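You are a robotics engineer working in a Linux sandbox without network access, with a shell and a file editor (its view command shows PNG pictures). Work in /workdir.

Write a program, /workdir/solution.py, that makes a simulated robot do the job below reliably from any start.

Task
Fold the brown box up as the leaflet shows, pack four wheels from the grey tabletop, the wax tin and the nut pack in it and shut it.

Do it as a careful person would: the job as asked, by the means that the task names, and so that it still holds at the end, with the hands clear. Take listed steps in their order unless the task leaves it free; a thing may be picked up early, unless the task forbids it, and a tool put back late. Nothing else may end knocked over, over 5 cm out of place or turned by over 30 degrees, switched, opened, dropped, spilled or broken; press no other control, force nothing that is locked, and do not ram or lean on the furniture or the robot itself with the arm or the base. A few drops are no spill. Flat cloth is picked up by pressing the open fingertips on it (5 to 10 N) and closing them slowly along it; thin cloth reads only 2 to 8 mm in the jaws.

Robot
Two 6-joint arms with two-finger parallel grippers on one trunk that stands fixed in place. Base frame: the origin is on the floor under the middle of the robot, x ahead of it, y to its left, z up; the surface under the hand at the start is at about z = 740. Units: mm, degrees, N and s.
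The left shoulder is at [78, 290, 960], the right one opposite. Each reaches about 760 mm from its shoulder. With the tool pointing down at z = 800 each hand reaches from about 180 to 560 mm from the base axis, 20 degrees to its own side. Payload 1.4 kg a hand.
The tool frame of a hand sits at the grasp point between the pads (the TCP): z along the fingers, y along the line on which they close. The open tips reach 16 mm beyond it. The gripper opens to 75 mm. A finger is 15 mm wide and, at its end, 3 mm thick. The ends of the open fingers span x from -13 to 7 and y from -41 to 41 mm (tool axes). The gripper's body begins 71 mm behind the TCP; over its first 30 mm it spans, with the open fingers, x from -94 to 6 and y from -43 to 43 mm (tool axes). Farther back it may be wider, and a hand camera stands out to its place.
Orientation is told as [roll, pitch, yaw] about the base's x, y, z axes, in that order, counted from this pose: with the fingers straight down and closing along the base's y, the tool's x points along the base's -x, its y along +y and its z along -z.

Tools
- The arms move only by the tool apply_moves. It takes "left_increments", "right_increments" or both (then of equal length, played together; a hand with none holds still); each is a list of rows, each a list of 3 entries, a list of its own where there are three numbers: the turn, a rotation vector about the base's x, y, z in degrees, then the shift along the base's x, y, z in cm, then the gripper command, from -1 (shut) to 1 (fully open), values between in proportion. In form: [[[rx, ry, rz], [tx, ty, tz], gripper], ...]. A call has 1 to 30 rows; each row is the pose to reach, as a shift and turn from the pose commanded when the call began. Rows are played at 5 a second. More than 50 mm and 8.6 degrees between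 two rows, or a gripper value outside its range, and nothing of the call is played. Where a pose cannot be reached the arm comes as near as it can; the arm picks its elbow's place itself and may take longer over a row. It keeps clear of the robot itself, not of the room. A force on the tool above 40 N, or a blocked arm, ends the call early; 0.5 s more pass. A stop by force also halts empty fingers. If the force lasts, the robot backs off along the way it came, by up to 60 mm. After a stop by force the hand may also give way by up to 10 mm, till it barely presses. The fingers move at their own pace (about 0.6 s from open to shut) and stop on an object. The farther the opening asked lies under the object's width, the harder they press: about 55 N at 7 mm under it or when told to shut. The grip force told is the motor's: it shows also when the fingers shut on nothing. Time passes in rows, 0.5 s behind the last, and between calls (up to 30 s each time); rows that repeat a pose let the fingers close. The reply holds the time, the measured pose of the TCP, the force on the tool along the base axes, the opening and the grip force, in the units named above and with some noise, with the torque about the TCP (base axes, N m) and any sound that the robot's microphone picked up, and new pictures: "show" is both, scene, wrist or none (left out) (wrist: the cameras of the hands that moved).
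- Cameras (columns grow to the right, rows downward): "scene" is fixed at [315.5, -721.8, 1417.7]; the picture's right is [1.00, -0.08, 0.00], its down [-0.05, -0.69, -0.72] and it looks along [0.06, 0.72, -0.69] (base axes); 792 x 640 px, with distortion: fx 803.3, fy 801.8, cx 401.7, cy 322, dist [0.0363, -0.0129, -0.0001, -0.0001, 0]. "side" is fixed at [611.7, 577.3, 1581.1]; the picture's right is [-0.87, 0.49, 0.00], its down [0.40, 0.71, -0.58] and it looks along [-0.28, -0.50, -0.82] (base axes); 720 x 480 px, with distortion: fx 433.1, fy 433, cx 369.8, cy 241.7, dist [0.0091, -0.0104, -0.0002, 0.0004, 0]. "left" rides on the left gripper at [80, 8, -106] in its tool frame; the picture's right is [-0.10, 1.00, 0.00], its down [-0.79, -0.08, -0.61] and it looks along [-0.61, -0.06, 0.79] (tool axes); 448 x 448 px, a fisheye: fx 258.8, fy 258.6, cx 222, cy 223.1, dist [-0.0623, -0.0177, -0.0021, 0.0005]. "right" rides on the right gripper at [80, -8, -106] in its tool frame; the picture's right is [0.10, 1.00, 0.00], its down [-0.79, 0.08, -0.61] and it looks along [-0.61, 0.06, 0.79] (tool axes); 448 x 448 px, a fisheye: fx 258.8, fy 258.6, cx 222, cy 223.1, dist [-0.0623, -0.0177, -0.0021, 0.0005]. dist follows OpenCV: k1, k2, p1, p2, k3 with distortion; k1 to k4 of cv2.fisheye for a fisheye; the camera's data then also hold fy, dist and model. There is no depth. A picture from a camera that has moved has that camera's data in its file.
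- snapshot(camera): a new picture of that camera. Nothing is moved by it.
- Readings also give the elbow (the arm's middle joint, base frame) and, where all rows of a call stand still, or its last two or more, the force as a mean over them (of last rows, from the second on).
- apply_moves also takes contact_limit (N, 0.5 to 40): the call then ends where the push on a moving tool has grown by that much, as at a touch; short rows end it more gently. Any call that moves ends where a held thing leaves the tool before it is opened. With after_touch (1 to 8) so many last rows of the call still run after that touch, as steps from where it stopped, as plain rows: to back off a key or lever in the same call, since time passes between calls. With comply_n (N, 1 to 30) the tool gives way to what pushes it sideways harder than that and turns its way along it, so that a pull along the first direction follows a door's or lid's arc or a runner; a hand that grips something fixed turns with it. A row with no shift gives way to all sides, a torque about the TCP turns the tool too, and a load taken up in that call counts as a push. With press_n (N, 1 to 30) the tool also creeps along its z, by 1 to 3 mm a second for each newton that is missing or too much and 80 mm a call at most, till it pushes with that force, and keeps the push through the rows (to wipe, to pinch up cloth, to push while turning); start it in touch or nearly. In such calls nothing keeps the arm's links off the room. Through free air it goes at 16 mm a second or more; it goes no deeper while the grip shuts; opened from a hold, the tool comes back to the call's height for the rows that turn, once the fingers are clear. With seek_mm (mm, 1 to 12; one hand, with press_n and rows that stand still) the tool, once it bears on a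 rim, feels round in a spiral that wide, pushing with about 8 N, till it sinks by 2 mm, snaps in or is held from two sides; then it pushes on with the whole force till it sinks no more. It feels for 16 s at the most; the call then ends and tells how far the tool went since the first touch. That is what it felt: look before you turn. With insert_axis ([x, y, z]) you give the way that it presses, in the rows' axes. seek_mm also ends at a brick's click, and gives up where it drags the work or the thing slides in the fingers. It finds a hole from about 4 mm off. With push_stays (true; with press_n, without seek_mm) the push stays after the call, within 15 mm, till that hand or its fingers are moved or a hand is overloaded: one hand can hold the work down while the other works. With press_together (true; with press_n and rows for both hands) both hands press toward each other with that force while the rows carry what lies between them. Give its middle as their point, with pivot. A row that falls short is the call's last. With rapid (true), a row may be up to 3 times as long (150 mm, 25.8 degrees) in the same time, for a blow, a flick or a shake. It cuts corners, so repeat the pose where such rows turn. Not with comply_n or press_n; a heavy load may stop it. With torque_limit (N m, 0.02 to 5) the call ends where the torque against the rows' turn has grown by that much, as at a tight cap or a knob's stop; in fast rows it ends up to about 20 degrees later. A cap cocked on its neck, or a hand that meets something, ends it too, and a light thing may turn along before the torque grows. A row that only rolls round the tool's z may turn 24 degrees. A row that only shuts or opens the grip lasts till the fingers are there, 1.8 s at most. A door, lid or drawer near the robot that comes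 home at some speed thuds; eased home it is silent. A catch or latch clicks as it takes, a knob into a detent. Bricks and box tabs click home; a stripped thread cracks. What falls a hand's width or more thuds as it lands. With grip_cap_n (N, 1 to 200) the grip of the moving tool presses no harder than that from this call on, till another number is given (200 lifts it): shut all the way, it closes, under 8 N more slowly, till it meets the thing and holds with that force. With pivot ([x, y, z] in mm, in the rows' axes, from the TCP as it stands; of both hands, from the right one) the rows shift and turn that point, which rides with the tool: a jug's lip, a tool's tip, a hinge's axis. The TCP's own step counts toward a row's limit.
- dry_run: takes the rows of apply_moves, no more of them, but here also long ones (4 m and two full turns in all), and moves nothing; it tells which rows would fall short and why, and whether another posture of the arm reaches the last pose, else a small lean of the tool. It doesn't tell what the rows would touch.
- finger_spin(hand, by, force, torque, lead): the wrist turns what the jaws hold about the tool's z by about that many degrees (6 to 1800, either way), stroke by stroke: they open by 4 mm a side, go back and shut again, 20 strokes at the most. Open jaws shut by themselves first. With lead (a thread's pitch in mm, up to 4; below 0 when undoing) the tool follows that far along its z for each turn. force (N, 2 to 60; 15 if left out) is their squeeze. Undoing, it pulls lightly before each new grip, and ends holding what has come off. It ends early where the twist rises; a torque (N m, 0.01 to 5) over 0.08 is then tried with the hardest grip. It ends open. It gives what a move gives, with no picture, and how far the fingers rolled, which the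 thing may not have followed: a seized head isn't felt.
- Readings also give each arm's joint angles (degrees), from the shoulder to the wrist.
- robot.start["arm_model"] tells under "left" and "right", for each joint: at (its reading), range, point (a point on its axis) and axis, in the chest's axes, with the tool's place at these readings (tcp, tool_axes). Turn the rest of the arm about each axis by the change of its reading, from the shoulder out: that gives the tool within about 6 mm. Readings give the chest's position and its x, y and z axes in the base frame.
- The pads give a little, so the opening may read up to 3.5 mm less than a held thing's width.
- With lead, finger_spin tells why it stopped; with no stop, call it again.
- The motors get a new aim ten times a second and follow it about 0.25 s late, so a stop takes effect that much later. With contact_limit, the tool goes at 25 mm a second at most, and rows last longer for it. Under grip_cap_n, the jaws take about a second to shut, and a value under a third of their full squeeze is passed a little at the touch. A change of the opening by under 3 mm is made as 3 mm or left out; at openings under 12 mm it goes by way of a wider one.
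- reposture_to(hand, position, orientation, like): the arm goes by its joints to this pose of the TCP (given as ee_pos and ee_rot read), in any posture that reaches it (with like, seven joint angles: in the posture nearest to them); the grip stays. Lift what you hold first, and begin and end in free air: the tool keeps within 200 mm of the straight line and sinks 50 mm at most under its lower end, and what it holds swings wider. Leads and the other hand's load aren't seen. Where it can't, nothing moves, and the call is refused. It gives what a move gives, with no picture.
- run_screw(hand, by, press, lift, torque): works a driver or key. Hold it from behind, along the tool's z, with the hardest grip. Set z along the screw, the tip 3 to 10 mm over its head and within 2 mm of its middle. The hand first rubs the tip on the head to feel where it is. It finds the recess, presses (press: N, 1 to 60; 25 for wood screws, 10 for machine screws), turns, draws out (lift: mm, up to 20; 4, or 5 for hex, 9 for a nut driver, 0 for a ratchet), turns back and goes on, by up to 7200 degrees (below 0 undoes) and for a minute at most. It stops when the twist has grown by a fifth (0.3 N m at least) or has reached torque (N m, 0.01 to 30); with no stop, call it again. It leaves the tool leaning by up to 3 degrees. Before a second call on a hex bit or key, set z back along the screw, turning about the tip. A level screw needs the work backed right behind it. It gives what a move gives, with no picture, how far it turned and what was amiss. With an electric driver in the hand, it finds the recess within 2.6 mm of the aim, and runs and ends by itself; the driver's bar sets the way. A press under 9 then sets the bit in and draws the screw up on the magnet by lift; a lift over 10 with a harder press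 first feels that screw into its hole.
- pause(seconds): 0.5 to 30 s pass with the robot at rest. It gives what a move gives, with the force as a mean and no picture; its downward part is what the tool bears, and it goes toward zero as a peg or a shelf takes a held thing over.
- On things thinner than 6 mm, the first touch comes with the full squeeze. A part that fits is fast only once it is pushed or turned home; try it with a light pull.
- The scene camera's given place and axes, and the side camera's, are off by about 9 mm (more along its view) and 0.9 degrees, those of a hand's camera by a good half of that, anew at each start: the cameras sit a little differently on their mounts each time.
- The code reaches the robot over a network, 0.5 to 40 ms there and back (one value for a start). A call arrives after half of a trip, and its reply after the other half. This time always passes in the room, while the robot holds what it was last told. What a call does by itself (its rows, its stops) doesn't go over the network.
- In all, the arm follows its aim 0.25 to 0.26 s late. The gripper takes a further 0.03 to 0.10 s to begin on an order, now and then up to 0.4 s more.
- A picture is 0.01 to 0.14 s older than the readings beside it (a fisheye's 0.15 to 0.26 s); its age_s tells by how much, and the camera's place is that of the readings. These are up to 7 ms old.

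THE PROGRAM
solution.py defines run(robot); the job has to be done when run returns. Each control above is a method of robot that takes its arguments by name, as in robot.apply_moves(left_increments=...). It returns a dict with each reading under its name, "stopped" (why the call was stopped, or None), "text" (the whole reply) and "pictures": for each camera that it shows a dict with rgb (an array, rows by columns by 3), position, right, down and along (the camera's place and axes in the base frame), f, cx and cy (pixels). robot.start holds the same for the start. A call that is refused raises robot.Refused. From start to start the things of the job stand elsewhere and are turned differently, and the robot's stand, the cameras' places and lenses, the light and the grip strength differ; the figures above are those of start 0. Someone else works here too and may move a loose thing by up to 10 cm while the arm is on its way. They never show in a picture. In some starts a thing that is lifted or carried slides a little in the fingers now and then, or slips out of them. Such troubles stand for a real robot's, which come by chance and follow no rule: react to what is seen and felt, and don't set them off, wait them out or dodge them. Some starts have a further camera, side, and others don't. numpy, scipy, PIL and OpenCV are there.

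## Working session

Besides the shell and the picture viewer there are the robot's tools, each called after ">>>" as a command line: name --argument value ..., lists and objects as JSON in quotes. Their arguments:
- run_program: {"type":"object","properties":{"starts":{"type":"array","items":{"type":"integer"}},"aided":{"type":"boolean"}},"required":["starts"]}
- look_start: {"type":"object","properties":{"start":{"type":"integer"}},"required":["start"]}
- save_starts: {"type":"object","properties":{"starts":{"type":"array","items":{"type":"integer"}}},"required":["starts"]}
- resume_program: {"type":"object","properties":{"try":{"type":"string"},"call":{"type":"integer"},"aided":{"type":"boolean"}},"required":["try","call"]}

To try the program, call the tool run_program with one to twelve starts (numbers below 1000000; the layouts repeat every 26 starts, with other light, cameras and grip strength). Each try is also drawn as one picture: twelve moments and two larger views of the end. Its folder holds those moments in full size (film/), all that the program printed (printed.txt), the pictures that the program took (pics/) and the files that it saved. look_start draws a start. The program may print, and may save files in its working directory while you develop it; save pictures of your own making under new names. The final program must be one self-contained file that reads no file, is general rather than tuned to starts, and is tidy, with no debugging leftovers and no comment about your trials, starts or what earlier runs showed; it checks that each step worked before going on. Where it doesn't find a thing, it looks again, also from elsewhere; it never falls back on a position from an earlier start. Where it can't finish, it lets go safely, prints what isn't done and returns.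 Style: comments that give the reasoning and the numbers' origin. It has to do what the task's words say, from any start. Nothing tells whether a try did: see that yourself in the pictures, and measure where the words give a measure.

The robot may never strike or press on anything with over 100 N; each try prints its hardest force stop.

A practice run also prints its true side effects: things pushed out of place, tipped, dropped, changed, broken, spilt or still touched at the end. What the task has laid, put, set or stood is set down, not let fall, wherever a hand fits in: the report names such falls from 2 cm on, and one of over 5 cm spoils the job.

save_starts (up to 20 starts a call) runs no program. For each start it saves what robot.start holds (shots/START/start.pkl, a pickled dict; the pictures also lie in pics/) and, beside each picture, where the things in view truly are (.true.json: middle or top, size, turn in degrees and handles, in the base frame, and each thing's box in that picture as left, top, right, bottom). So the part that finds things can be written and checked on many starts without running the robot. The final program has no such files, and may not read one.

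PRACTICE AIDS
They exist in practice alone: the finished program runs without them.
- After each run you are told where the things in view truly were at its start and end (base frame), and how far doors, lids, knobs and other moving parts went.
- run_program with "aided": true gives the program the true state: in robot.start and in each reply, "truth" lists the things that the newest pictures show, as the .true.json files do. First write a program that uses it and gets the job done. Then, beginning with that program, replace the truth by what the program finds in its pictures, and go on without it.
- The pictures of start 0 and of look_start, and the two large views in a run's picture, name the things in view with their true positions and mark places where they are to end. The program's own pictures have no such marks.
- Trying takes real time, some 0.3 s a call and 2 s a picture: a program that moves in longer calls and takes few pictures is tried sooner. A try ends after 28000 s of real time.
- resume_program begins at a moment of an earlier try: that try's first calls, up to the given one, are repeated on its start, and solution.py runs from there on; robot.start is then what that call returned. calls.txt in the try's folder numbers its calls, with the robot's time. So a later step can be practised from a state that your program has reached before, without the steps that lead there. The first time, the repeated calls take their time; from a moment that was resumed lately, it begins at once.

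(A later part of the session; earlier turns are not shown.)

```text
while the right hand let go, a move was stopped: right hand out of reach, approached as far as the arm can: row 4 (row 4: the arm would meet the other arm; short by 19.0 mm and 0.0 degrees)
FAILED fold and lock the front wall it did not work in 2 tries

start 22: the program ran to its end; ended at 1360 s after 634 calls; force stops 0; side effects: none; picture: runs/055_start22/film.png
truly, at the start (base frame, mm): brown box middle [453.0, -149.0, 741.0], turned -103.0 degrees; wheel middle [530.0, 73.0, 754.0], turned -78.0 degrees; brown box inside top [455.0, -150.0, 743.0], turned -103.0 degrees; wheel middle [442.0, 207.0, 754.0], turned -79.0 degrees; wheel middle [530.0, 217.0, 754.0], turned -47.0 degrees; wheel middle [358.0, 82.0, 754.0], turned -89.0 degrees; wax tin middle [348.0, -372.0, 753.0], turned -42.0 degrees; nut pack middle [426.0, -410.0, 751.0], turned 62.0 degrees; brown box inner wall middle [296.0, -113.0, 741.0], turned to -0.0 degrees (shut 90.0, open 0.0); brown box wall top middle [322.0, -119.0, 741.0], turned to -0.0 degrees (shut 90.0, open 0.0); brown box front wall middle [349.0, -125.0, 741.0], turned to -0.0 degrees (shut 90.0, open 0.0); brown box right front ear middle [318.0, -258.0, 741.0], turned to -0.0 degrees (shut 90.0, open 0.0); brown box right side middle [422.0, -282.0, 741.0], turned to 0.0 degrees (shut 90.0, open 0.0); brown box left front ear middle [379.0, 7.0, 741.0], turned to -0.0 degrees (shut 90.0, open 0.0); brown box left side middle [484.0, -17.0, 741.0], turned to 0.0 degrees (shut 90.0, open 0.0); brown box back wall middle [557.0, -173.0, 741.0], turned to -0.0 degrees (shut 90.0, open 0.0)
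truly, at the end (base frame, mm): brown box inside top [439.0, -27.0, 743.0], turned 154.0 degrees; brown box right side middle [339.0, 23.0, 766.0], turned to 89.7 degrees (shut 90.0, open 0.0); brown box right lid wing middle [342.0, 17.0, 769.0], turned to 91.1 degrees (shut 90.0, open 0.0); brown box wall top middle [474.0, 45.0, 791.0], turned to 81.8 degrees (shut 90.0, open 0.0); brown box front wall middle [475.0, 48.0, 766.0], turned to 89.5 degrees (shut 90.0, open 0.0); brown box inner wall middle [472.0, 42.0, 767.0], turned to 97.2 degrees (shut 90.0, open 0.0); brown box lid flap middle [470.0, 38.0, 766.0], turned to 85.9 degrees (shut 90.0, open 0.0); brown box lid middle [437.0, -32.0, 788.0], turned to 93.9 degrees (shut 90.0, open 0.0); brown box back wall middle [404.0, -100.0, 766.0], turned to 87.7 degrees (shut 90.0, open 0.0); brown box left lid wing middle [534.0, -76.0, 769.0], turned to 90.0 degrees (shut 90.0, open 0.0); leaflet middle [702.0, 293.0, 873.0], turned -88.0 degrees; brown box left side middle [540.0, -74.0, 766.0], turned to 89.7 degrees (shut 90.0, open 0.0)
truly, parts that move: brown box inner wall turns from 90 (shut) to 0 (open) degrees: -0 at the start, -0 to 110.5 on the way, 97.2 at the end; brown box wall top turns from 90 (shut) to 0 (open) degrees: -0 at the start, -0 to 90.1 on the way, 81.8 at the end; brown box front wall turns from 90 (shut) to 0 (open) degrees: -0 at the start, -0 to 91.4 on the way, 89.5 at the end; brown box right front ear turns from 90 (shut) to 0 (open) degrees: -0 at the start, -10.4 to 157.5 on the way, 89.6 at the end; brown box right side turns from 90 (shut) to 0 (open) degrees: 0 at the start, 0 to 141 on the way, 89.7 at the end; brown box left front ear turns from 90 (shut) to 0 (open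) degrees: -0 at the start, -6.1 to 156.7 on the way, 89.6 at the end; brown box left side turns from 90 (shut) to 0 (open) degrees: 0 at the start, 0 to 138.6 on the way, 89.7 at the end; brown box back wall turns from 90 (shut) to 0 (open) degrees: -0 at the start, -1.5 to 90.6 on the way, 87.7 at the end
trying again, since the right hand does not hold the left lid wing
trying again, since the right hand does not hold the left lid wing
ALL DONE 1359.7

start 1: the program ran to its end; ended at 515 s after 259 calls; force stops 0; side effects: none; picture: runs/055_start1/film.png
truly, at the start (base frame, mm): brown box middle [322.0, -38.0, 741.0], turned -81.0 degrees; wheel middle [465.0, 195.0, 754.0], turned -56.0 degrees; brown box inside top [324.0, -38.0, 743.0], turned -81.0 degrees; wheel middle [386.0, 333.0, 754.0], turned -80.0 degrees; wheel middle [477.0, 322.0, 754.0], turned -33.0 degrees; wheel middle [313.0, 191.0, 754.0], turned -80.0 degrees; wax tin middle [403.0, -371.0, 753.0], turned -153.0 degrees; nut pack middle [600.0, -276.0, 751.0], turned -4.0 degrees; brown box left side middle [302.0, 96.0, 741.0], turned to 0.0 degrees (shut 90.0, open 0.0); brown box front wall middle [217.0, -55.0, 741.0], turned to -0.0 degrees (shut 90.0, open 0.0); brown box wall top middle [190.0, -59.0, 741.0], turned to -0.0 degrees (shut 90.0, open 0.0); brown box left back ear middle [406.0, 112.0, 741.0], turned to 0.0 degrees (shut 90.0, open 0.0); brown box right front ear middle [237.0, -189.0, 741.0], turned to -0.0 degrees (shut 90.0, open 0.0); brown box inner wall middle [163.0, -63.0, 741.0], turned to -0.0 degrees (shut 90.0, open 0.0); brown box left front ear middle [195.0, 80.0, 741.0], turned to -0.0 degrees (shut 90.0, open 0.0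); brown box right side middle [343.0, -173.0, 741.0], turned to 0.0 degrees (shut 90.0, open 0.0)
truly, at the end (base frame, mm): brown box middle [469.0, 95.0, 743.0], turned -74.0 degrees; wheel middle [425.0, 243.0, 754.0], turned -56.0 degrees; brown box inside top [471.0, 95.0, 744.0], turned -74.0 degrees; wheel middle [306.0, 239.0, 754.0], turned -94.0 degrees; wheel middle [477.0, 322.0, 754.0], turned -33.0 degrees; wheel middle [386.0, 333.0, 754.0], turned -80.0 degrees; wax tin middle [403.0, -371.0, 753.0], turned -153.0 degrees; nut pack middle [443.0, -455.0, 751.0], turned 66.0 degrees; brown box left front ear middle [368.0, 156.0, 772.0], turned to 84.6 degrees (shut 90.0, open 0.0); brown box inner wall middle [383.0, 70.0, 798.0], turned to 56.9 degrees (shut 90.0, open 0.0); brown box left side middle [439.0, 205.0, 768.0], turned to 81.9 degrees (shut 90.0, open 0.0); brown box wall top middle [362.0, 64.0, 784.0], turned to 47.5 degrees (shut 90.0, open 0.0); brown box front wall middle [376.0, 69.0, 762.0], turned to 51.2 degrees (shut 90.0, open 0.0); brown box left back ear middle [540.0, 234.0, 768.0], turned to -0.8 degrees (shut 90.0, open 0.0); brown box right front ear middle [415.0, -10.0, 770.0], turned to 85.5 degrees (shut 90.0, open 0.0); brown box back wall middle [572.0, 123.0, 743.0], turned to 0.4 degrees (shut 90.0, open 0.0)
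truly, parts that move: brown box left side turns from 90 (shut) to 0 (open) degrees: 0 at the start, 0 to 138.4 on the way, 81.9 at the end; brown box front wall turns from 90 (shut) to 0 (open) degrees: -0 at the start, -0 to 91.4 on the way, 51.2 at the end; brown box wall top turns from 90 (shut) to 0 (open) degrees: -0 at the start, -0 to 88.1 on the way, 47.5 at the end; brown box left back ear turns from 90 (shut) to 0 (open) degrees: 0 at the start, -6 to 1.3 on the way, -0.8 at the end; brown box right front ear turns from 90 (shut) to 0 (open) degrees: -0 at the start, -8.4 to 159.9 on the way, 85.5 at the end; brown box inner wall turns from 90 (shut) to 0 (open) degrees: -0 at the start, -0 to 102.7 on the way, 56.9 at the end; brown box left front ear turns from 90 (shut) to 0 (open) degrees: -0 at the start, -5.8 to 155.2 on the way, 84.6 at the end; brown box right side turns from 90 (shut) to 0 (open) degrees: 0 at the start, 0 to 140 on the way, 82.6 at the end
trying again, since a move was stopped: stopped in row 6 (left hand): the held thing left the tool; the commanded pose is now the measured one
trying again, since the right hand does not reach [526. -27. 830.]
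FAILED fold and lock the front wall it did not work in 2 tries

start 3: the program ran to its end; ended at 1352 s after 634 calls; force stops 1, the hardest at 40 N; side effects: none; picture: runs/055_start3/film.png
truly, at the start (base frame, mm): brown box middle [352.0, -44.0, 741.0], turned -104.0 degrees; wheel middle [429.0, 179.0, 754.0], turned -75.0 degrees; brown box inside top [354.0, -44.0, 743.0], turned -104.0 degrees; wheel middle [318.0, 186.0, 754.0], turned -103.0 degrees; wheel middle [257.0, 307.0, 754.0], turned -54.0 degrees; wheel middle [392.0, 328.0, 754.0], turned -75.0 degrees; wax tin middle [230.0, -290.0, 753.0], turned -179.0 degrees; nut pack middle [401.0, -328.0, 751.0], turned 100.0 degrees; brown box left front ear middle [280.0, 114.0, 741.0], turned to -0.0 degrees (shut 90.0, open 0.0); brown box right side middle [320.0, -176.0, 741.0], turned to 0.0 degrees (shut 90.0, open 0.0); brown box right front ear middle [216.0, -151.0, 741.0], turned to -0.0 degrees (shut 90.0, open 0.0); brown box left side middle [384.0, 88.0, 741.0], turned to 0.0 degrees (shut 90.0, open 0.0); brown box front wall middle [249.0, -19.0, 741.0], turned to -0.0 degrees (shut 90.0, open 0.0); brown box right back ear middle [423.0, -201.0, 741.0], turned to 0.0 degrees (shut 90.0, open 0.0); brown box wall top middle [222.0, -12.0, 741.0], turned to -0.0 degrees (shut 90.0, open 0.0); brown box back wall middle [456.0, -69.0, 741.0], turned to -0.0 degrees (shut 90.0, open 0.0)
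truly, at the end (base frame, mm): brown box inside top [421.0, -31.0, 743.0], turned 154.0 degrees; brown box right side middle [322.0, 20.0, 766.0], turned to 89.8 degrees (shut 90.0, open 0.0); brown box right lid wing middle [323.0, 15.0, 770.0], turned to 88.7 degrees (shut 90.0, open 0.0); brown box wall top middle [456.0, 41.0, 791.0], turned to 82.9 degrees (shut 90.0, open 0.0); brown box front wall middle [458.0, 44.0, 766.0], turned to 89.5 degrees (shut 90.0, open 0.0); brown box inner wall middle [455.0, 38.0, 767.0], turned to 96.2 degrees (shut 90.0, open 0.0); brown box lid flap middle [453.0, 34.0, 766.0], turned to 86.1 degrees (shut 90.0, open 0.0); brown box lid middle [418.0, -35.0, 789.0], turned to 93.7 degrees (shut 90.0, open 0.0); brown box back wall middle [385.0, -103.0, 766.0], turned to 87.8 degrees (shut 90.0, open 0.0); leaflet middle [641.0, 362.0, 873.0], turned -74.0 degrees; brown box left side middle [521.0, -79.0, 766.0], turned to 89.7 degrees (shut 90.0, open 0.0)
truly, parts that move: brown box left front ear turns from 90 (shut) to 0 (open) degrees: -0 at the start, -6.9 to 155.9 on the way, 89.6 at the end; brown box right side turns from 90 (shut) to 0 (open) degrees: 0 at the start, 0 to 140.6 on the way, 89.8 at the end; brown box right front ear turns from 90 (shut) to 0 (open) degrees: -0 at the start, -9.6 to 155.3 on the way, 89.6 at the end; brown box left side turns from 90 (shut) to 0 (open) degrees: 0 at the start, 0 to 139.3 on the way, 89.7 at the end; brown box front wall turns from 90 (shut) to 0 (open) degrees: -0 at the start, -0 to 91.4 on the way, 89.5 at the end; brown box right back ear turns from 90 (shut) to 0 (open) degrees: 0 at the start, -11.8 to 164.5 on the way, 91.6 at the end; brown box wall top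 turns from 90 (shut) to 0 (open) degrees: -0 at the start, -0 to 93.3 on the way, 82.9 at the end; brown box back wall turns from 90 (shut) to 0 (open) degrees: -0 at the start, -1.6 to 88.8 on the way, 87.8 at the end
trying again, since the wax tin is no longer where it was seen
trying again, since a move was stopped: stopped in row 5 (right hand): the force on the tool passed its limit at 40 N (the readings are from after the stop); the commanded pose is now the measured one
trying again, since the right hand does not hold the left lid wing
trying again, since a move was stopped: stopped in row 4 (right hand): the held thing left the tool; the commanded pose is now the measured one
ALL DONE 1352.2

start 6: the program crashed; ended at 163 s after 72 calls; force stops 0; side effects: none; picture: runs/055_start6/film.png
truly, at the start (base frame, mm): brown box middle [414.0, -73.0, 741.0], turned -78.0 degrees; wheel middle [281.0, 165.0, 754.0], turned -95.0 degrees; brown box inside top [416.0, -73.0, 743.0], turned -78.0 degrees; wheel middle [358.0, 221.0, 754.0], turned -88.0 degrees; wheel middle [486.0, 187.0, 754.0], turned -25.0 degrees; wheel middle [472.0, 327.0, 754.0], turned -76.0 degrees; wax tin middle [450.0, -332.0, 753.0], turned 125.0 degrees; nut pack middle [586.0, -312.0, 751.0], turned -24.0 degrees; brown box left side middle [387.0, 60.0, 741.0], turned to 0.0 degrees (shut 90.0, open 0.0); brown box left back ear middle [490.0, 81.0, 741.0], turned to 0.0 degrees (shut 90.0, open 0.0); brown box left front ear middle [282.0, 38.0, 741.0], turned to -0.0 degrees (shut 90.0, open 0.0); brown box left lid wing middle [595.0, 93.0, 741.0], turned to 0.0 degrees (shut 90.0, open 0.0); brown box right front ear middle [337.0, -228.0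, 741.0], turned to -0.0 degrees (shut 90.0, open 0.0); brown box back wall middle [519.0, -52.0, 741.0], turned to -0.0 degrees (shut 90.0, open 0.0); leaflet middle [707.0, 354.0, 873.0], turned -76.0 degrees; brown box front wall middle [310.0, -95.0, 741.0], turned to -0.0 degrees (shut 90.0, open 0.0)
truly, at the end (base frame, mm): brown box middle [414.0, -73.0, 741.0], turned -78.0 degrees; wheel middle [448.0, 232.0, 754.0], turned -34.0 degrees; brown box inside top [416.0, -73.0, 743.0], turned -78.0 degrees; wheel middle [289.0, 290.0, 754.0], turned -90.0 degrees; wheel middle [358.0, 221.0, 754.0], turned -88.0 degrees; wheel middle [472.0, 327.0, 754.0], turned -76.0 degrees; wax tin middle [435.0, -413.0, 753.0], turned 108.0 degrees; nut pack middle [329.0, -411.0, 751.0], turned 68.0 degrees; brown box right front ear middle [337.0, -228.0, 741.0], turned to -0.0 degrees (shut 90.0, open 0.0); brown box left front ear middle [282.0, 38.0, 741.0], turned to -0.0 degrees (shut 90.0, open 0.0); brown box left side middle [387.0, 60.0, 741.0], turned to 0.0 degrees (shut 90.0, open 0.0); brown box right side middle [442.0, -207.0, 741.0], turned to 0.0 degrees (shut 90.0, open 0.0); brown box left back ear middle [490.0, 81.0, 741.0], turned to 0.0 degrees (shut 90.0, open 0.0); brown box inner wall middle [256.0, -106.0, 741.0], turned to -0.0 degrees (shut 90.0, open 0.0); brown box wall top middle [283.0, -100.0, 741.0], turned to -0.0 degrees (shut 90.0, open 0.0); brown box front wall middle [310.0, -95.0, 741.0], turned to -0.0 degrees (shut 90.0, open 0.0)
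truly, parts that move: brown box left side turns from 90 (shut) to 0 (open) degrees: 0 at the start, 0 to 0 on the way, 0 at the end; brown box left back ear turns from 90 (shut) to 0 (open) degrees: 0 at the start, 0 to 0 on the way, 0 at the end; brown box left front ear turns from 90 (shut) to 0 (open) degrees: -0 at the start, -0 to -0 on the way, -0 at the end; brown box left lid wing turns from 90 (shut) to 0 (open) degrees: 0 at the start, 0 to 0 on the way, 0 at the end; brown box right front ear turns from 90 (shut) to 0 (open) degrees: -0 at the start, -0 to -0 on the way, -0 at the end; brown box back wall turns from 90 (shut) to 0 (open) degrees: -0 at the start, -0 to -0 on the way, -0 at the end; brown box front wall turns from 90 (shut) to 0 (open) degrees: -0 at the start, -0 to -0 on the way, -0 at the end; brown box wall top turns from 90 (shut) to 0 (open) degrees: -0 at the start, -0 to -0 on the way, -0 at the end
trying again, since the nut pack is not between the jaws
Traceback (most recent call last):
  File "solution.py", line 1813, in run
    if i>first: d.save('s%d'%i)
                ~~~~~~^^^^^^^^^
  File "solution.py", line 1751, in save
    s.h.reply=s.r.pause(seconds=0.5); pickle.dump(s.state(),open(name+'.pkl','wb')); open('saved.txt','a').write('SAVED %s t %s\n'%(name,s.h.reply['time']))
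                                      ~~~~~~~~~~~^^^^^^^^^^^^^^^^^^^^^^^^^^^^^^^^^^
_pickle.PicklingError: Can't pickle <class '<run_path>.Aim'>: import of module '<run_path>' failed

start 8: the program ran to its end; ended at 605 s after 301 calls; force stops 3, the hardest at 40 N; side effects: none; picture: runs/055_start8/film.png
truly, at the start (base frame, mm): brown box middle [381.0, 33.0, 741.0], turned -114.0 degrees; wheel middle [518.0, 223.0, 754.0], turned -62.0 degrees; brown box inside top [383.0, 33.0, 743.0], turned -114.0 degrees; wheel middle [291.0, 335.0, 754.0], turned -34.0 degrees; wheel middle [410.0, 240.0, 754.0], turned -90.0 degrees; wheel middle [474.0, 331.0, 754.0], turned -21.0 degrees; wax tin middle [410.0, -370.0, 753.0], turned -66.0 degrees; nut pack middle [346.0, -250.0, 751.0], turned -172.0 degrees; brown box left front ear middle [339.0, 201.0, 741.0], turned to -0.0 degrees (shut 90.0, open 0.0); brown box right side middle [325.0, -91.0, 741.0], turned to 0.0 degrees (shut 90.0, open 0.0); brown box left side middle [437.0, 157.0, 741.0], turned to 0.0 degrees (shut 90.0, open 0.0); brown box right front ear middle [227.0, -47.0, 741.0], turned to -0.0 degrees (shut 90.0, open 0.0); brown box right back ear middle [422.0, -134.0, 741.0], turned to 0.0 degrees (shut 90.0, open 0.0); brown box front wall middle [284.0, 77.0, 741.0], turned to -0.0 degrees (shut 90.0, open 0.0); brown box wall top middle [259.0, 88.0, 741.0], turned to -0.0 degrees (shut 90.0, open 0.0); brown box inner wall middle [234.0, 99.0, 741.0], turned to -0.0 degrees (shut 90.0, open 0.0)
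truly, at the end (base frame, mm): brown box middle [466.0, -33.0, 742.0], turned -130.0 degrees; wheel middle [518.0, 223.0, 754.0], turned -62.0 degrees; brown box inside top [467.0, -34.0, 743.0], turned -130.0 degrees; wheel middle [291.0, 335.0, 754.0], turned -34.0 degrees; wheel middle [410.0, 240.0, 754.0], turned -90.0 degrees; wheel middle [474.0, 331.0, 754.0], turned -21.0 degrees; wax tin middle [408.0, -419.0, 753.0], turned -75.0 degrees; nut pack middle [345.0, -490.0, 751.0], turned -126.0 degrees; brown box wall top middle [380.0, 37.0, 784.0], turned to 49.3 degrees (shut 90.0, open 0.0); brown box inner wall middle [399.0, 22.0, 793.0], turned to 63.8 degrees (shut 90.0, open 0.0); brown box left front ear middle [458.0, 83.0, 769.0], turned to 87.2 degrees (shut 90.0, open 0.0); brown box front wall middle [391.0, 28.0, 761.0], turned to 52.7 degrees (shut 90.0, open 0.0); brown box right front ear middle [350.0, -49.0, 769.0], turned to 88.1 degrees (shut 90.0, open 0.0); brown box right back ear middle [474.0, -189.0, 766.0], turned to -2.3 degrees (shut 90.0, open 0.0); brown box left side middle [538.0, 55.0, 766.0], turned to 83.4 degrees (shut 90.0, open 0.0); brown box right side middle [393.0, -121.0, 766.0], turned to 83.2 degrees (shut 90.0, open 0.0)
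truly, parts that move: brown box left front ear turns from 90 (shut) to 0 (open) degrees: -0 at the start, -5.3 to 157.5 on the way, 87.2 at the end; brown box right side turns from 90 (shut) to 0 (open) degrees: 0 at the start, 0 to 140.6 on the way, 83.2 at the end; brown box left side turns from 90 (shut) to 0 (open) degrees: 0 at the start, 0 to 138.1 on the way, 83.4 at the end; brown box right front ear turns from 90 (shut) to 0 (open) degrees: -0 at the start, -9.5 to 157.1 on the way, 88.1 at the end; brown box right back ear turns from 90 (shut) to 0 (open) degrees: 0 at the start, -11.6 to 46.5 on the way, -2.3 at the end; brown box front wall turns from 90 (shut) to 0 (open) degrees: -0 at the start, -0 to 91.4 on the way, 52.7 at the end; brown box wall top turns from 90 (shut) to 0 (open) degrees: -0 at the start, -0 to 90.5 on the way, 49.3 at the end; brown box inner wall turns from 90 (shut) to 0 (open) degrees: -0 at the start, -0 to 110.6 on the way, 63.8 at the end
trying again, since the nut pack is no longer where it was seen
trying again, since the left hand does not reach [479. -73. 765.]
while the left hand let go, a move was stopped: stopped in row 3 (left hand): the force on the tool passed its limit at 40 N (the readings are from after the stop); the commanded pose is now the measured one
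trying again, since a move was stopped: right hand out of reach, approached as far as the arm can: row 21 (row 21: the arm would meet the other arm; short by 16.0 mm and 3.0 degrees)
while the right hand let go, a move was stopped: right hand out of reach, approached as far as the arm can: row 2 (row 2: the arm would meet the other arm; short by 18.0 mm and 1.0 degrees)
while the right hand let go, a move was stopped: right hand out of reach, approached as far as the arm can: row 3 (row 3: the arm would meet the other arm; short by 14.0 mm and 0.0 degrees)
FAILED fold and lock the front wall the box was not found again in the shape that it should have

start 10: the program ran to its end; ended at 489 s after 240 calls; force stops 0; side effects: none; picture: runs/055_start10/film.png
truly, at the start (base frame, mm): brown box middle [379.0, -74.0, 741.0], turned -103.0 degrees; wheel middle [237.0, 154.0, 754.0], turned -100.0 degrees; brown box inside top [380.0, -74.0, 743.0], turned -103.0 degrees; wheel middle [377.0, 264.0, 754.0], turned -28.0 degrees; wheel middle [276.0, 275.0, 754.0], turned -59.0 degrees; wheel middle [415.0, 145.0, 754.0], turned -56.0 degrees; wax tin middle [539.0, -361.0, 753.0], turned -146.0 degrees; nut pack middle [277.0, -376.0, 751.0], turned 104.0 degrees; brown box left front ear middle [304.0, 83.0, 741.0], turned to -0.0 degrees (shut 90.0, open 0.0); brown box left side middle [409.0, 59.0, 741.0], turned to 0.0 degrees (shut 90.0, open 0.0); brown box right front ear middle [243.0, -182.0, 741.0], turned to -0.0 degrees (shut 90.0, open 0.0); brown box right side middle [348.0, -207.0, 741.0], turned to 0.0 degrees (shut 90.0, open 0.0); brown box front wall middle [275.0, -50.0, 741.0], turned to -0.0 degrees (shut 90.0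, open 0.0); brown box wall top middle [248.0, -44.0, 741.0], turned to -0.0 degrees (shut 90.0, open 0.0); brown box inner wall middle [221.0, -38.0, 741.0], turned to -0.0 degrees (shut 90.0, open 0.0); brown box left back ear middle [512.0, 35.0, 741.0], turned to 0.0 degrees (shut 90.0, open 0.0)
truly, at the end (base frame, mm): brown box middle [465.0, 27.0, 743.0], turned -103.0 degrees; wheel middle [414.0, 356.0, 754.0], turned -27.0 degrees; brown box inside top [467.0, 27.0, 744.0], turned -103.0 degrees; wheel middle [298.0, 378.0, 754.0], turned -41.0 degrees; wheel middle [276.0, 275.0, 754.0], turned -59.0 degrees; wax tin middle [437.0, -409.0, 753.0], turned -152.0 degrees; nut pack middle [335.0, -406.0, 751.0], turned -111.0 degrees; wheel middle [377.0, 264.0, 754.0], turned -28.0 degrees; brown box left front ear middle [407.0, 129.0, 772.0], turned to 86.1 degrees (shut 90.0, open 0.0); brown box inner wall middle [376.0, 48.0, 803.0], turned to 36.8 degrees (shut 90.0, open 0.0); brown box wall top middle [357.0, 52.0, 784.0], turned to 52.9 degrees (shut 90.0, open 0.0); brown box front wall middle [371.0, 49.0, 762.0], turned to 51.1 degrees (shut 90.0, open 0.0); brown box left side middle [492.0, 139.0, 768.0], turned to 81.6 degrees (shut 90.0, open 0.0); brown box right front ear middle [368.0, -38.0, 770.0], turned to 86.2 degrees (shut 90.0, open 0.0); brown box left back ear middle [595.0, 115.0, 768.0], turned to -0.9 degrees (shut 90.0, open 0.0); brown box right side middle [439.0, -85.0, 766.0], turned to 83.3 degrees (shut 90.0, open 0.0)
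truly, parts that move: brown box left front ear turns from 90 (shut) to 0 (open) degrees: -0 at the start, -5.5 to 156.4 on the way, 86.1 at the end; brown box left side turns from 90 (shut) to 0 (open) degrees: 0 at the start, 0 to 138.2 on the way, 81.6 at the end; brown box right front ear turns from 90 (shut) to 0 (open) degrees: -0 at the start, -10.4 to 157.5 on the way, 86.2 at the end; brown box right side turns from 90 (shut) to 0 (open) degrees: 0 at the start, 0 to 141 on the way, 83.3 at the end; brown box front wall turns from 90 (shut) to 0 (open) degrees: -0 at the start, -0 to 91.4 on the way, 51.1 at the end; brown box wall top turns from 90 (shut) to 0 (open) degrees: -0 at the start, -0 to 91.2 on the way, 52.9 at the end; brown box inner wall turns from 90 (shut) to 0 (open) degrees: -0 at the start, -0 to 68.7 on the way, 36.8 at the end; brown box left back ear turns from 90 (shut) to 0 (open) degrees: 0 at the start, -5.6 to 1.3 on the way, -0.9 at the end
trying again, since a move was stopped: stopped in row 5 (left hand): the held thing left the tool; the commanded pose is now the measured one
trying again, since the right hand does not reach [457. -98. 829.]
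FAILED fold and lock the front wall it did not work in 2 tries

start 11: the program ran to its end; ended at 1393 s after 635 calls; force stops 0; side effects: none; picture: runs/055_start11/film.png
truly, at the start (base frame, mm): brown box middle [392.0, 13.0, 741.0], turned -87.0 degrees; wheel middle [404.0, 256.0, 754.0], turned -85.0 degrees; brown box inside top [394.0, 13.0, 743.0], turned -87.0 degrees; wheel middle [487.0, 393.0, 754.0], turned -7.0 degrees; wheel middle [361.0, 405.0, 754.0], turned -107.0 degrees; wheel middle [532.0, 248.0, 754.0], turned -68.0 degrees; wax tin middle [378.0, -293.0, 753.0], turned -62.0 degrees; nut pack middle [493.0, -237.0, 751.0], turned -32.0 degrees; brown box right front ear middle [292.0, -129.0, 741.0], turned to -0.0 degrees (shut 90.0, open 0.0); brown box right side middle [400.0, -123.0, 741.0], turned to 0.0 degrees (shut 90.0, open 0.0); brown box front wall middle [286.0, 7.0, 741.0], turned to -0.0 degrees (shut 90.0, open 0.0); brown box wall top middle [258.0, 5.0, 741.0], turned to -0.0 degrees (shut 90.0, open 0.0); brown box inner wall middle [231.0, 4.0, 741.0], turned to -0.0 degrees (shut 90.0, open 0.0); brown box right back ear middle [505.0, -117.0, 741.0], turned to 0.0 degrees (shut 90.0, open 0.0); brown box back wall middle [498.0, 19.0, 741.0], turned to -0.0 degrees (shut 90.0, open 0.0); brown box left front ear middle [277.0, 143.0, 741.0], turned to -0.0 degrees (shut 90.0, open 0.0)
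truly, at the end (base frame, mm): brown box middle [442.0, -2.0, 741.0], turned 162.0 degrees; wheel middle [507.0, 9.0, 757.0], turned 150.0 degrees; brown box inside top [442.0, -4.0, 743.0], turned 162.0 degrees; wheel middle [402.0, 56.0, 757.0], turned 176.0 degrees; wheel middle [485.0, -56.0, 757.0], turned 177.0 degrees; wheel middle [487.0, 393.0, 754.0], turned -7.0 degrees; wax tin middle [451.0, 23.0, 756.0], turned -78.0 degrees; nut pack middle [427.0, -37.0, 754.0], turned 70.0 degrees; brown box right front ear middle [389.0, 98.0, 767.0], turned to 89.6 degrees (shut 90.0, open 0.0); brown box right side middle [336.0, 33.0, 766.0], turned to 88.8 degrees (shut 90.0, open 0.0); brown box wall top middle [467.0, 72.0, 791.0], turned to 82.5 degrees (shut 90.0, open 0.0); brown box right lid wing middle [316.0, -43.0, 855.0], turned to 90.7 degrees (shut 90.0, open 0.0); brown box front wall middle [468.0, 76.0, 766.0], turned to 89.4 degrees (shut 90.0, open 0.0); brown box inner wall middle [466.0, 69.0, 767.0], turned to 96.5 degrees (shut 90.0, open 0.0); brown box lid flap middle [422.0, -63.0, 933.0], turned to 72.0 degrees (shut 90.0, open 0.0); brown box lid middle [411.0, -95.0, 855.0], turned to 48.9 degrees (shut 90.0, open 0.0)
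truly, parts that move: brown box right front ear turns from 90 (shut) to 0 (open) degrees: -0 at the start, -9.4 to 157.2 on the way, 89.6 at the end; brown box right side turns from 90 (shut) to 0 (open) degrees: 0 at the start, 0 to 140.5 on the way, 88.8 at the end; brown box front wall turns from 90 (shut) to 0 (open) degrees: -0 at the start, -0 to 91.4 on the way, 89.4 at the end; brown box wall top turns from 90 (shut) to 0 (open) degrees: -0 at the start, -0 to 91 on the way, 82.5 at the end; brown box inner wall turns from 90 (shut) to 0 (open) degrees: -0 at the start, -0 to 111.4 on the way, 96.5 at the end; brown box right back ear turns from 90 (shut) to 0 (open) degrees: 0 at the start, -11.4 to 164.2 on the way, 90.3 at the end; brown box back wall turns from 90 (shut) to 0 (open) degrees: -0 at the start, -1.7 to 90.7 on the way, 57.3 at the end; brown box left front ear turns from 90 (shut) to 0 (open) degrees: -0 at the start, -6 to 157.8 on the way, 89.6 at the end
FAILED shut the lid it did not work in 4 tries

start 14: the program crashed; ended at 143 s after 62 calls; force stops 0; side effects: none; picture: runs/055_start14/film.png
truly, at the start (base frame, mm): brown box middle [385.0, -47.0, 741.0], turned -87.0 degrees; wheel middle [429.0, 190.0, 754.0], turned -25.0 degrees; brown box inside top [387.0, -47.0, 743.0], turned -87.0 degrees; wheel middle [419.0, 325.0, 754.0], turned -67.0 degrees; wheel middle [323.0, 283.0, 754.0], turned -86.0 degrees; wheel middle [254.0, 176.0, 754.0], turned -104.0 degrees; wax tin middle [265.0, -263.0, 753.0], turned -103.0 degrees; nut pack middle [306.0, -368.0, 751.0], turned -23.0 degrees; brown box left side middle [377.0, 89.0, 741.0], turned to 0.0 degrees (shut 90.0, open 0.0); brown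 box left front ear middle [270.0, 82.0, 741.0], turned to -0.0 degrees (shut 90.0, open 0.0); brown box left back ear middle [483.0, 94.0, 741.0], turned to 0.0 degrees (shut 90.0, open 0.0); brown box wall top middle [251.0, -55.0, 741.0], turned to -0.0 degrees (shut 90.0, open 0.0); brown box front wall middle [279.0, -53.0, 741.0], turned to -0.0 degrees (shut 90.0, open 0.0); brown box inner wall middle [224.0, -56.0, 741.0], turned to -0.0 degrees (shut 90.0, open 0.0); brown box right front ear middle [285.0, -189.0, 741.0], turned to -0.0 degrees (shut 90.0, open 0.0); brown box back wall middle [491.0, -41.0, 741.0], turned to -0.0 degrees (shut 90.0, open 0.0)
truly, at the end (base frame, mm): brown box middle [385.0, -47.0, 741.0], turned -87.0 degrees; wheel middle [424.0, 258.0, 754.0], turned -22.0 degrees; brown box inside top [387.0, -47.0, 743.0], turned -87.0 degrees; wheel middle [278.0, 367.0, 754.0], turned 15.0 degrees; wheel middle [323.0, 283.0, 754.0], turned -86.0 degrees; wax tin middle [389.0, -404.0, 753.0], turned 179.0 degrees; nut pack middle [328.0, -482.0, 751.0], turned -125.0 degrees; wheel middle [419.0, 325.0, 754.0], turned -67.0 degrees; brown box left front ear middle [270.0, 82.0, 741.0], turned to -0.0 degrees (shut 90.0, open 0.0); brown box left side middle [377.0, 89.0, 741.0], turned to 0.0 degrees (shut 90.0, open 0.0); brown box right front ear middle [285.0, -189.0, 741.0], turned to -0.0 degrees (shut 90.0, open 0.0); brown box right side middle [393.0, -183.0, 741.0], turned to 0.0 degrees (shut 90.0, open 0.0); brown box left back ear middle [483.0, 94.0, 741.0], turned to 0.0 degrees (shut 90.0, open 0.0); brown box front wall middle [279.0, -53.0, 741.0], turned to -0.0 degrees (shut 90.0, open 0.0); brown box wall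 top middle [251.0, -55.0, 741.0], turned to -0.0 degrees (shut 90.0, open 0.0); brown box inner wall middle [224.0, -56.0, 741.0], turned to -0.0 degrees (shut 90.0, open 0.0)
truly, parts that move: brown box left side turns from 90 (shut) to 0 (open) degrees: 0 at the start, 0 to 0 on the way, 0 at the end; brown box left front ear turns from 90 (shut) to 0 (open) degrees: -0 at the start, -0 to -0 on the way, -0 at the end; brown box left back ear turns from 90 (shut) to 0 (open) degrees: 0 at the start, 0 to 0 on the way, 0 at the end; brown box wall top turns from 90 (shut) to 0 (open) degrees: -0 at the start, -0 to -0 on the way, -0 at the end; brown box front wall turns from 90 (shut) to 0 (open) degrees: -0 at the start, -0 to -0 on the way, -0 at the end; brown box inner wall turns from 90 (shut) to 0 (open) degrees: -0 at the start, -0 to -0 on the way, -0 at the end; brown box right front ear turns from 90 (shut) to 0 (open) degrees: -0 at the start, -0 to -0 on the way, -0 at the end; brown box back wall turns from 90 (shut) to 0 (open) degrees: -0 at the start, -0 to -0 on the way, -0 at the end
trying again, since the wheel is not between the jaws
Traceback (most recent call last):
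  File "solution.py", line 1813, in run
    if i>first: d.save('s%d'%i)
                ~~~~~~^^^^^^^^^
  File "solution.py", line 1751, in save
    s.h.reply=s.r.pause(seconds=0.5); pickle.dump(s.state(),open(name+'.pkl','wb')); open('saved.txt','a').write('SAVED %s t %s\n'%(name,s.h.reply['time']))
                                      ~~~~~~~~~~~^^^^^^^^^^^^^^^^^^^^^^^^^^^^^^^^^^
_pickle.PicklingError: Can't pickle <class '<run_path>.Aim'>: import of module '<run_path>' failed

start 15: the program ran to its end; ended at 618 s after 303 calls; force stops 0; side effects: none; picture: runs/055_start15/film.png
truly, at the start (base frame, mm): brown box middle [314.0, -47.0, 741.0], turned -78.0 degrees; wheel middle [492.0, 292.0, 754.0], turned -46.0 degrees; brown box inside top [316.0, -46.0, 743.0], turned -78.0 degrees; wheel middle [388.0, 302.0, 754.0], turned -71.0 degrees; wheel middle [317.0, 185.0, 754.0], turned -72.0 degrees; wheel middle [465.0, 195.0, 754.0], turned -56.0 degrees; wax tin middle [373.0, -273.0, 753.0], turned 117.0 degrees; nut pack middle [593.0, -316.0, 751.0], turned -70.0 degrees; brown box right side middle [344.0, -180.0, 741.0], turned to 0.0 degrees (shut 90.0, open 0.0); brown box front wall middle [211.0, -69.0, 741.0], turned to -0.0 degrees (shut 90.0, open 0.0); brown box back wall middle [418.0, -24.0, 741.0], turned to -0.0 degrees (shut 90.0, open 0.0); brown box wall top middle [183.0, -75.0, 741.0], turned to -0.0 degrees (shut 90.0, open 0.0); brown box right front ear middle [239.0, -203.0, 741.0], turned to -0.0 degrees (shut 90.0, open 0.0); brown box right back ear middle [447.0, -157.0, 741.0], turned to 0.0 degrees (shut 90.0, open 0.0); brown box left side middle [285.0, 86.0, 741.0], turned to 0.0 degrees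 (shut 90.0, open 0.0); brown box inner wall middle [157.0, -81.0, 741.0], turned to -0.0 degrees (shut 90.0, open 0.0)
truly, at the end (base frame, mm): brown box middle [434.0, -77.0, 741.0], turned -142.0 degrees; wheel middle [311.0, 234.0, 754.0], turned -81.0 degrees; brown box inside top [435.0, -79.0, 743.0], turned -142.0 degrees; wheel middle [418.0, 388.0, 754.0], turned -30.0 degrees; wheel middle [388.0, 302.0, 754.0], turned -71.0 degrees; wax tin middle [373.0, -417.0, 753.0], turned 87.0 degrees; nut pack middle [428.0, -499.0, 751.0], turned -117.0 degrees; wheel middle [492.0, 292.0, 754.0], turned -46.0 degrees; brown box right back ear middle [409.0, -230.0, 766.0], turned to -2.3 degrees (shut 90.0, open 0.0); brown box right lid wing middle [463.0, -321.0, 742.0], turned to 1.1 degrees (shut 90.0, open 0.0); brown box wall top middle [386.0, -15.0, 791.0], turned to 75.8 degrees (shut 90.0, open 0.0); brown box front wall middle [384.0, -13.0, 766.0], turned to 89.6 degrees (shut 90.0, open 0.0); brown box right side middle [345.0, -146.0, 766.0], turned to 88.6 degrees (shut 90.0, open 0.0); brown box inner wall middle [388.0, -18.0, 768.0], turned to 103.1 degrees (shut 90.0, open 0.0); brown box left side middle [522.0, -9.0, 766.0], turned to 88.6 degrees (shut 90.0, open 0.0); brown box back wall middle [499.0, -161.0, 741.0], turned to 0.0 degrees (shut 90.0, open 0.0)
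truly, parts that move: brown box right side turns from 90 (shut) to 0 (open) degrees: 0 at the start, 0 to 141.2 on the way, 88.6 at the end; brown box front wall turns from 90 (shut) to 0 (open) degrees: -0 at the start, -0 to 91.3 on the way, 89.6 at the end; brown box back wall turns from 90 (shut) to 0 (open) degrees: -0 at the start, -0.3 to 4.2 on the way, 0 at the end; brown box wall top turns from 90 (shut) to 0 (open) degrees: -0 at the start, -0 to 92.7 on the way, 75.8 at the end; brown box right front ear turns from 90 (shut) to 0 (open) degrees: -0 at the start, -10.9 to 156.9 on the way, 89.8 at the end; brown box right back ear turns from 90 (shut) to 0 (open) degrees: 0 at the start, -13 to 43.4 on the way, -2.3 at the end; brown box left side turns from 90 (shut) to 0 (open) degrees: 0 at the start, 0 to 138.4 on the way, 88.6 at the end; brown box inner wall turns from 90 (shut) to 0 (open) degrees: -0 at the start, -0 to 111 on the way, 103.1 at the end
trying again, since a move was stopped: right hand out of reach, approached as far as the arm can: row 22 (row 22: the arm would meet the other arm; short by 18.0 mm and 3.0 degrees)
FAILED fold and lock the front wall it did not work in 2 tries
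```

```bash
cd /workdir && wc -l src/*.py
```

```text
  221 src/a_geom.py
  480 src/b_see.py
  152 src/c_move.py
  188 src/d_work.py
  179 src/e_pack.py
  425 src/f_fold.py
   49 src/g_job.py
 1694 total
```

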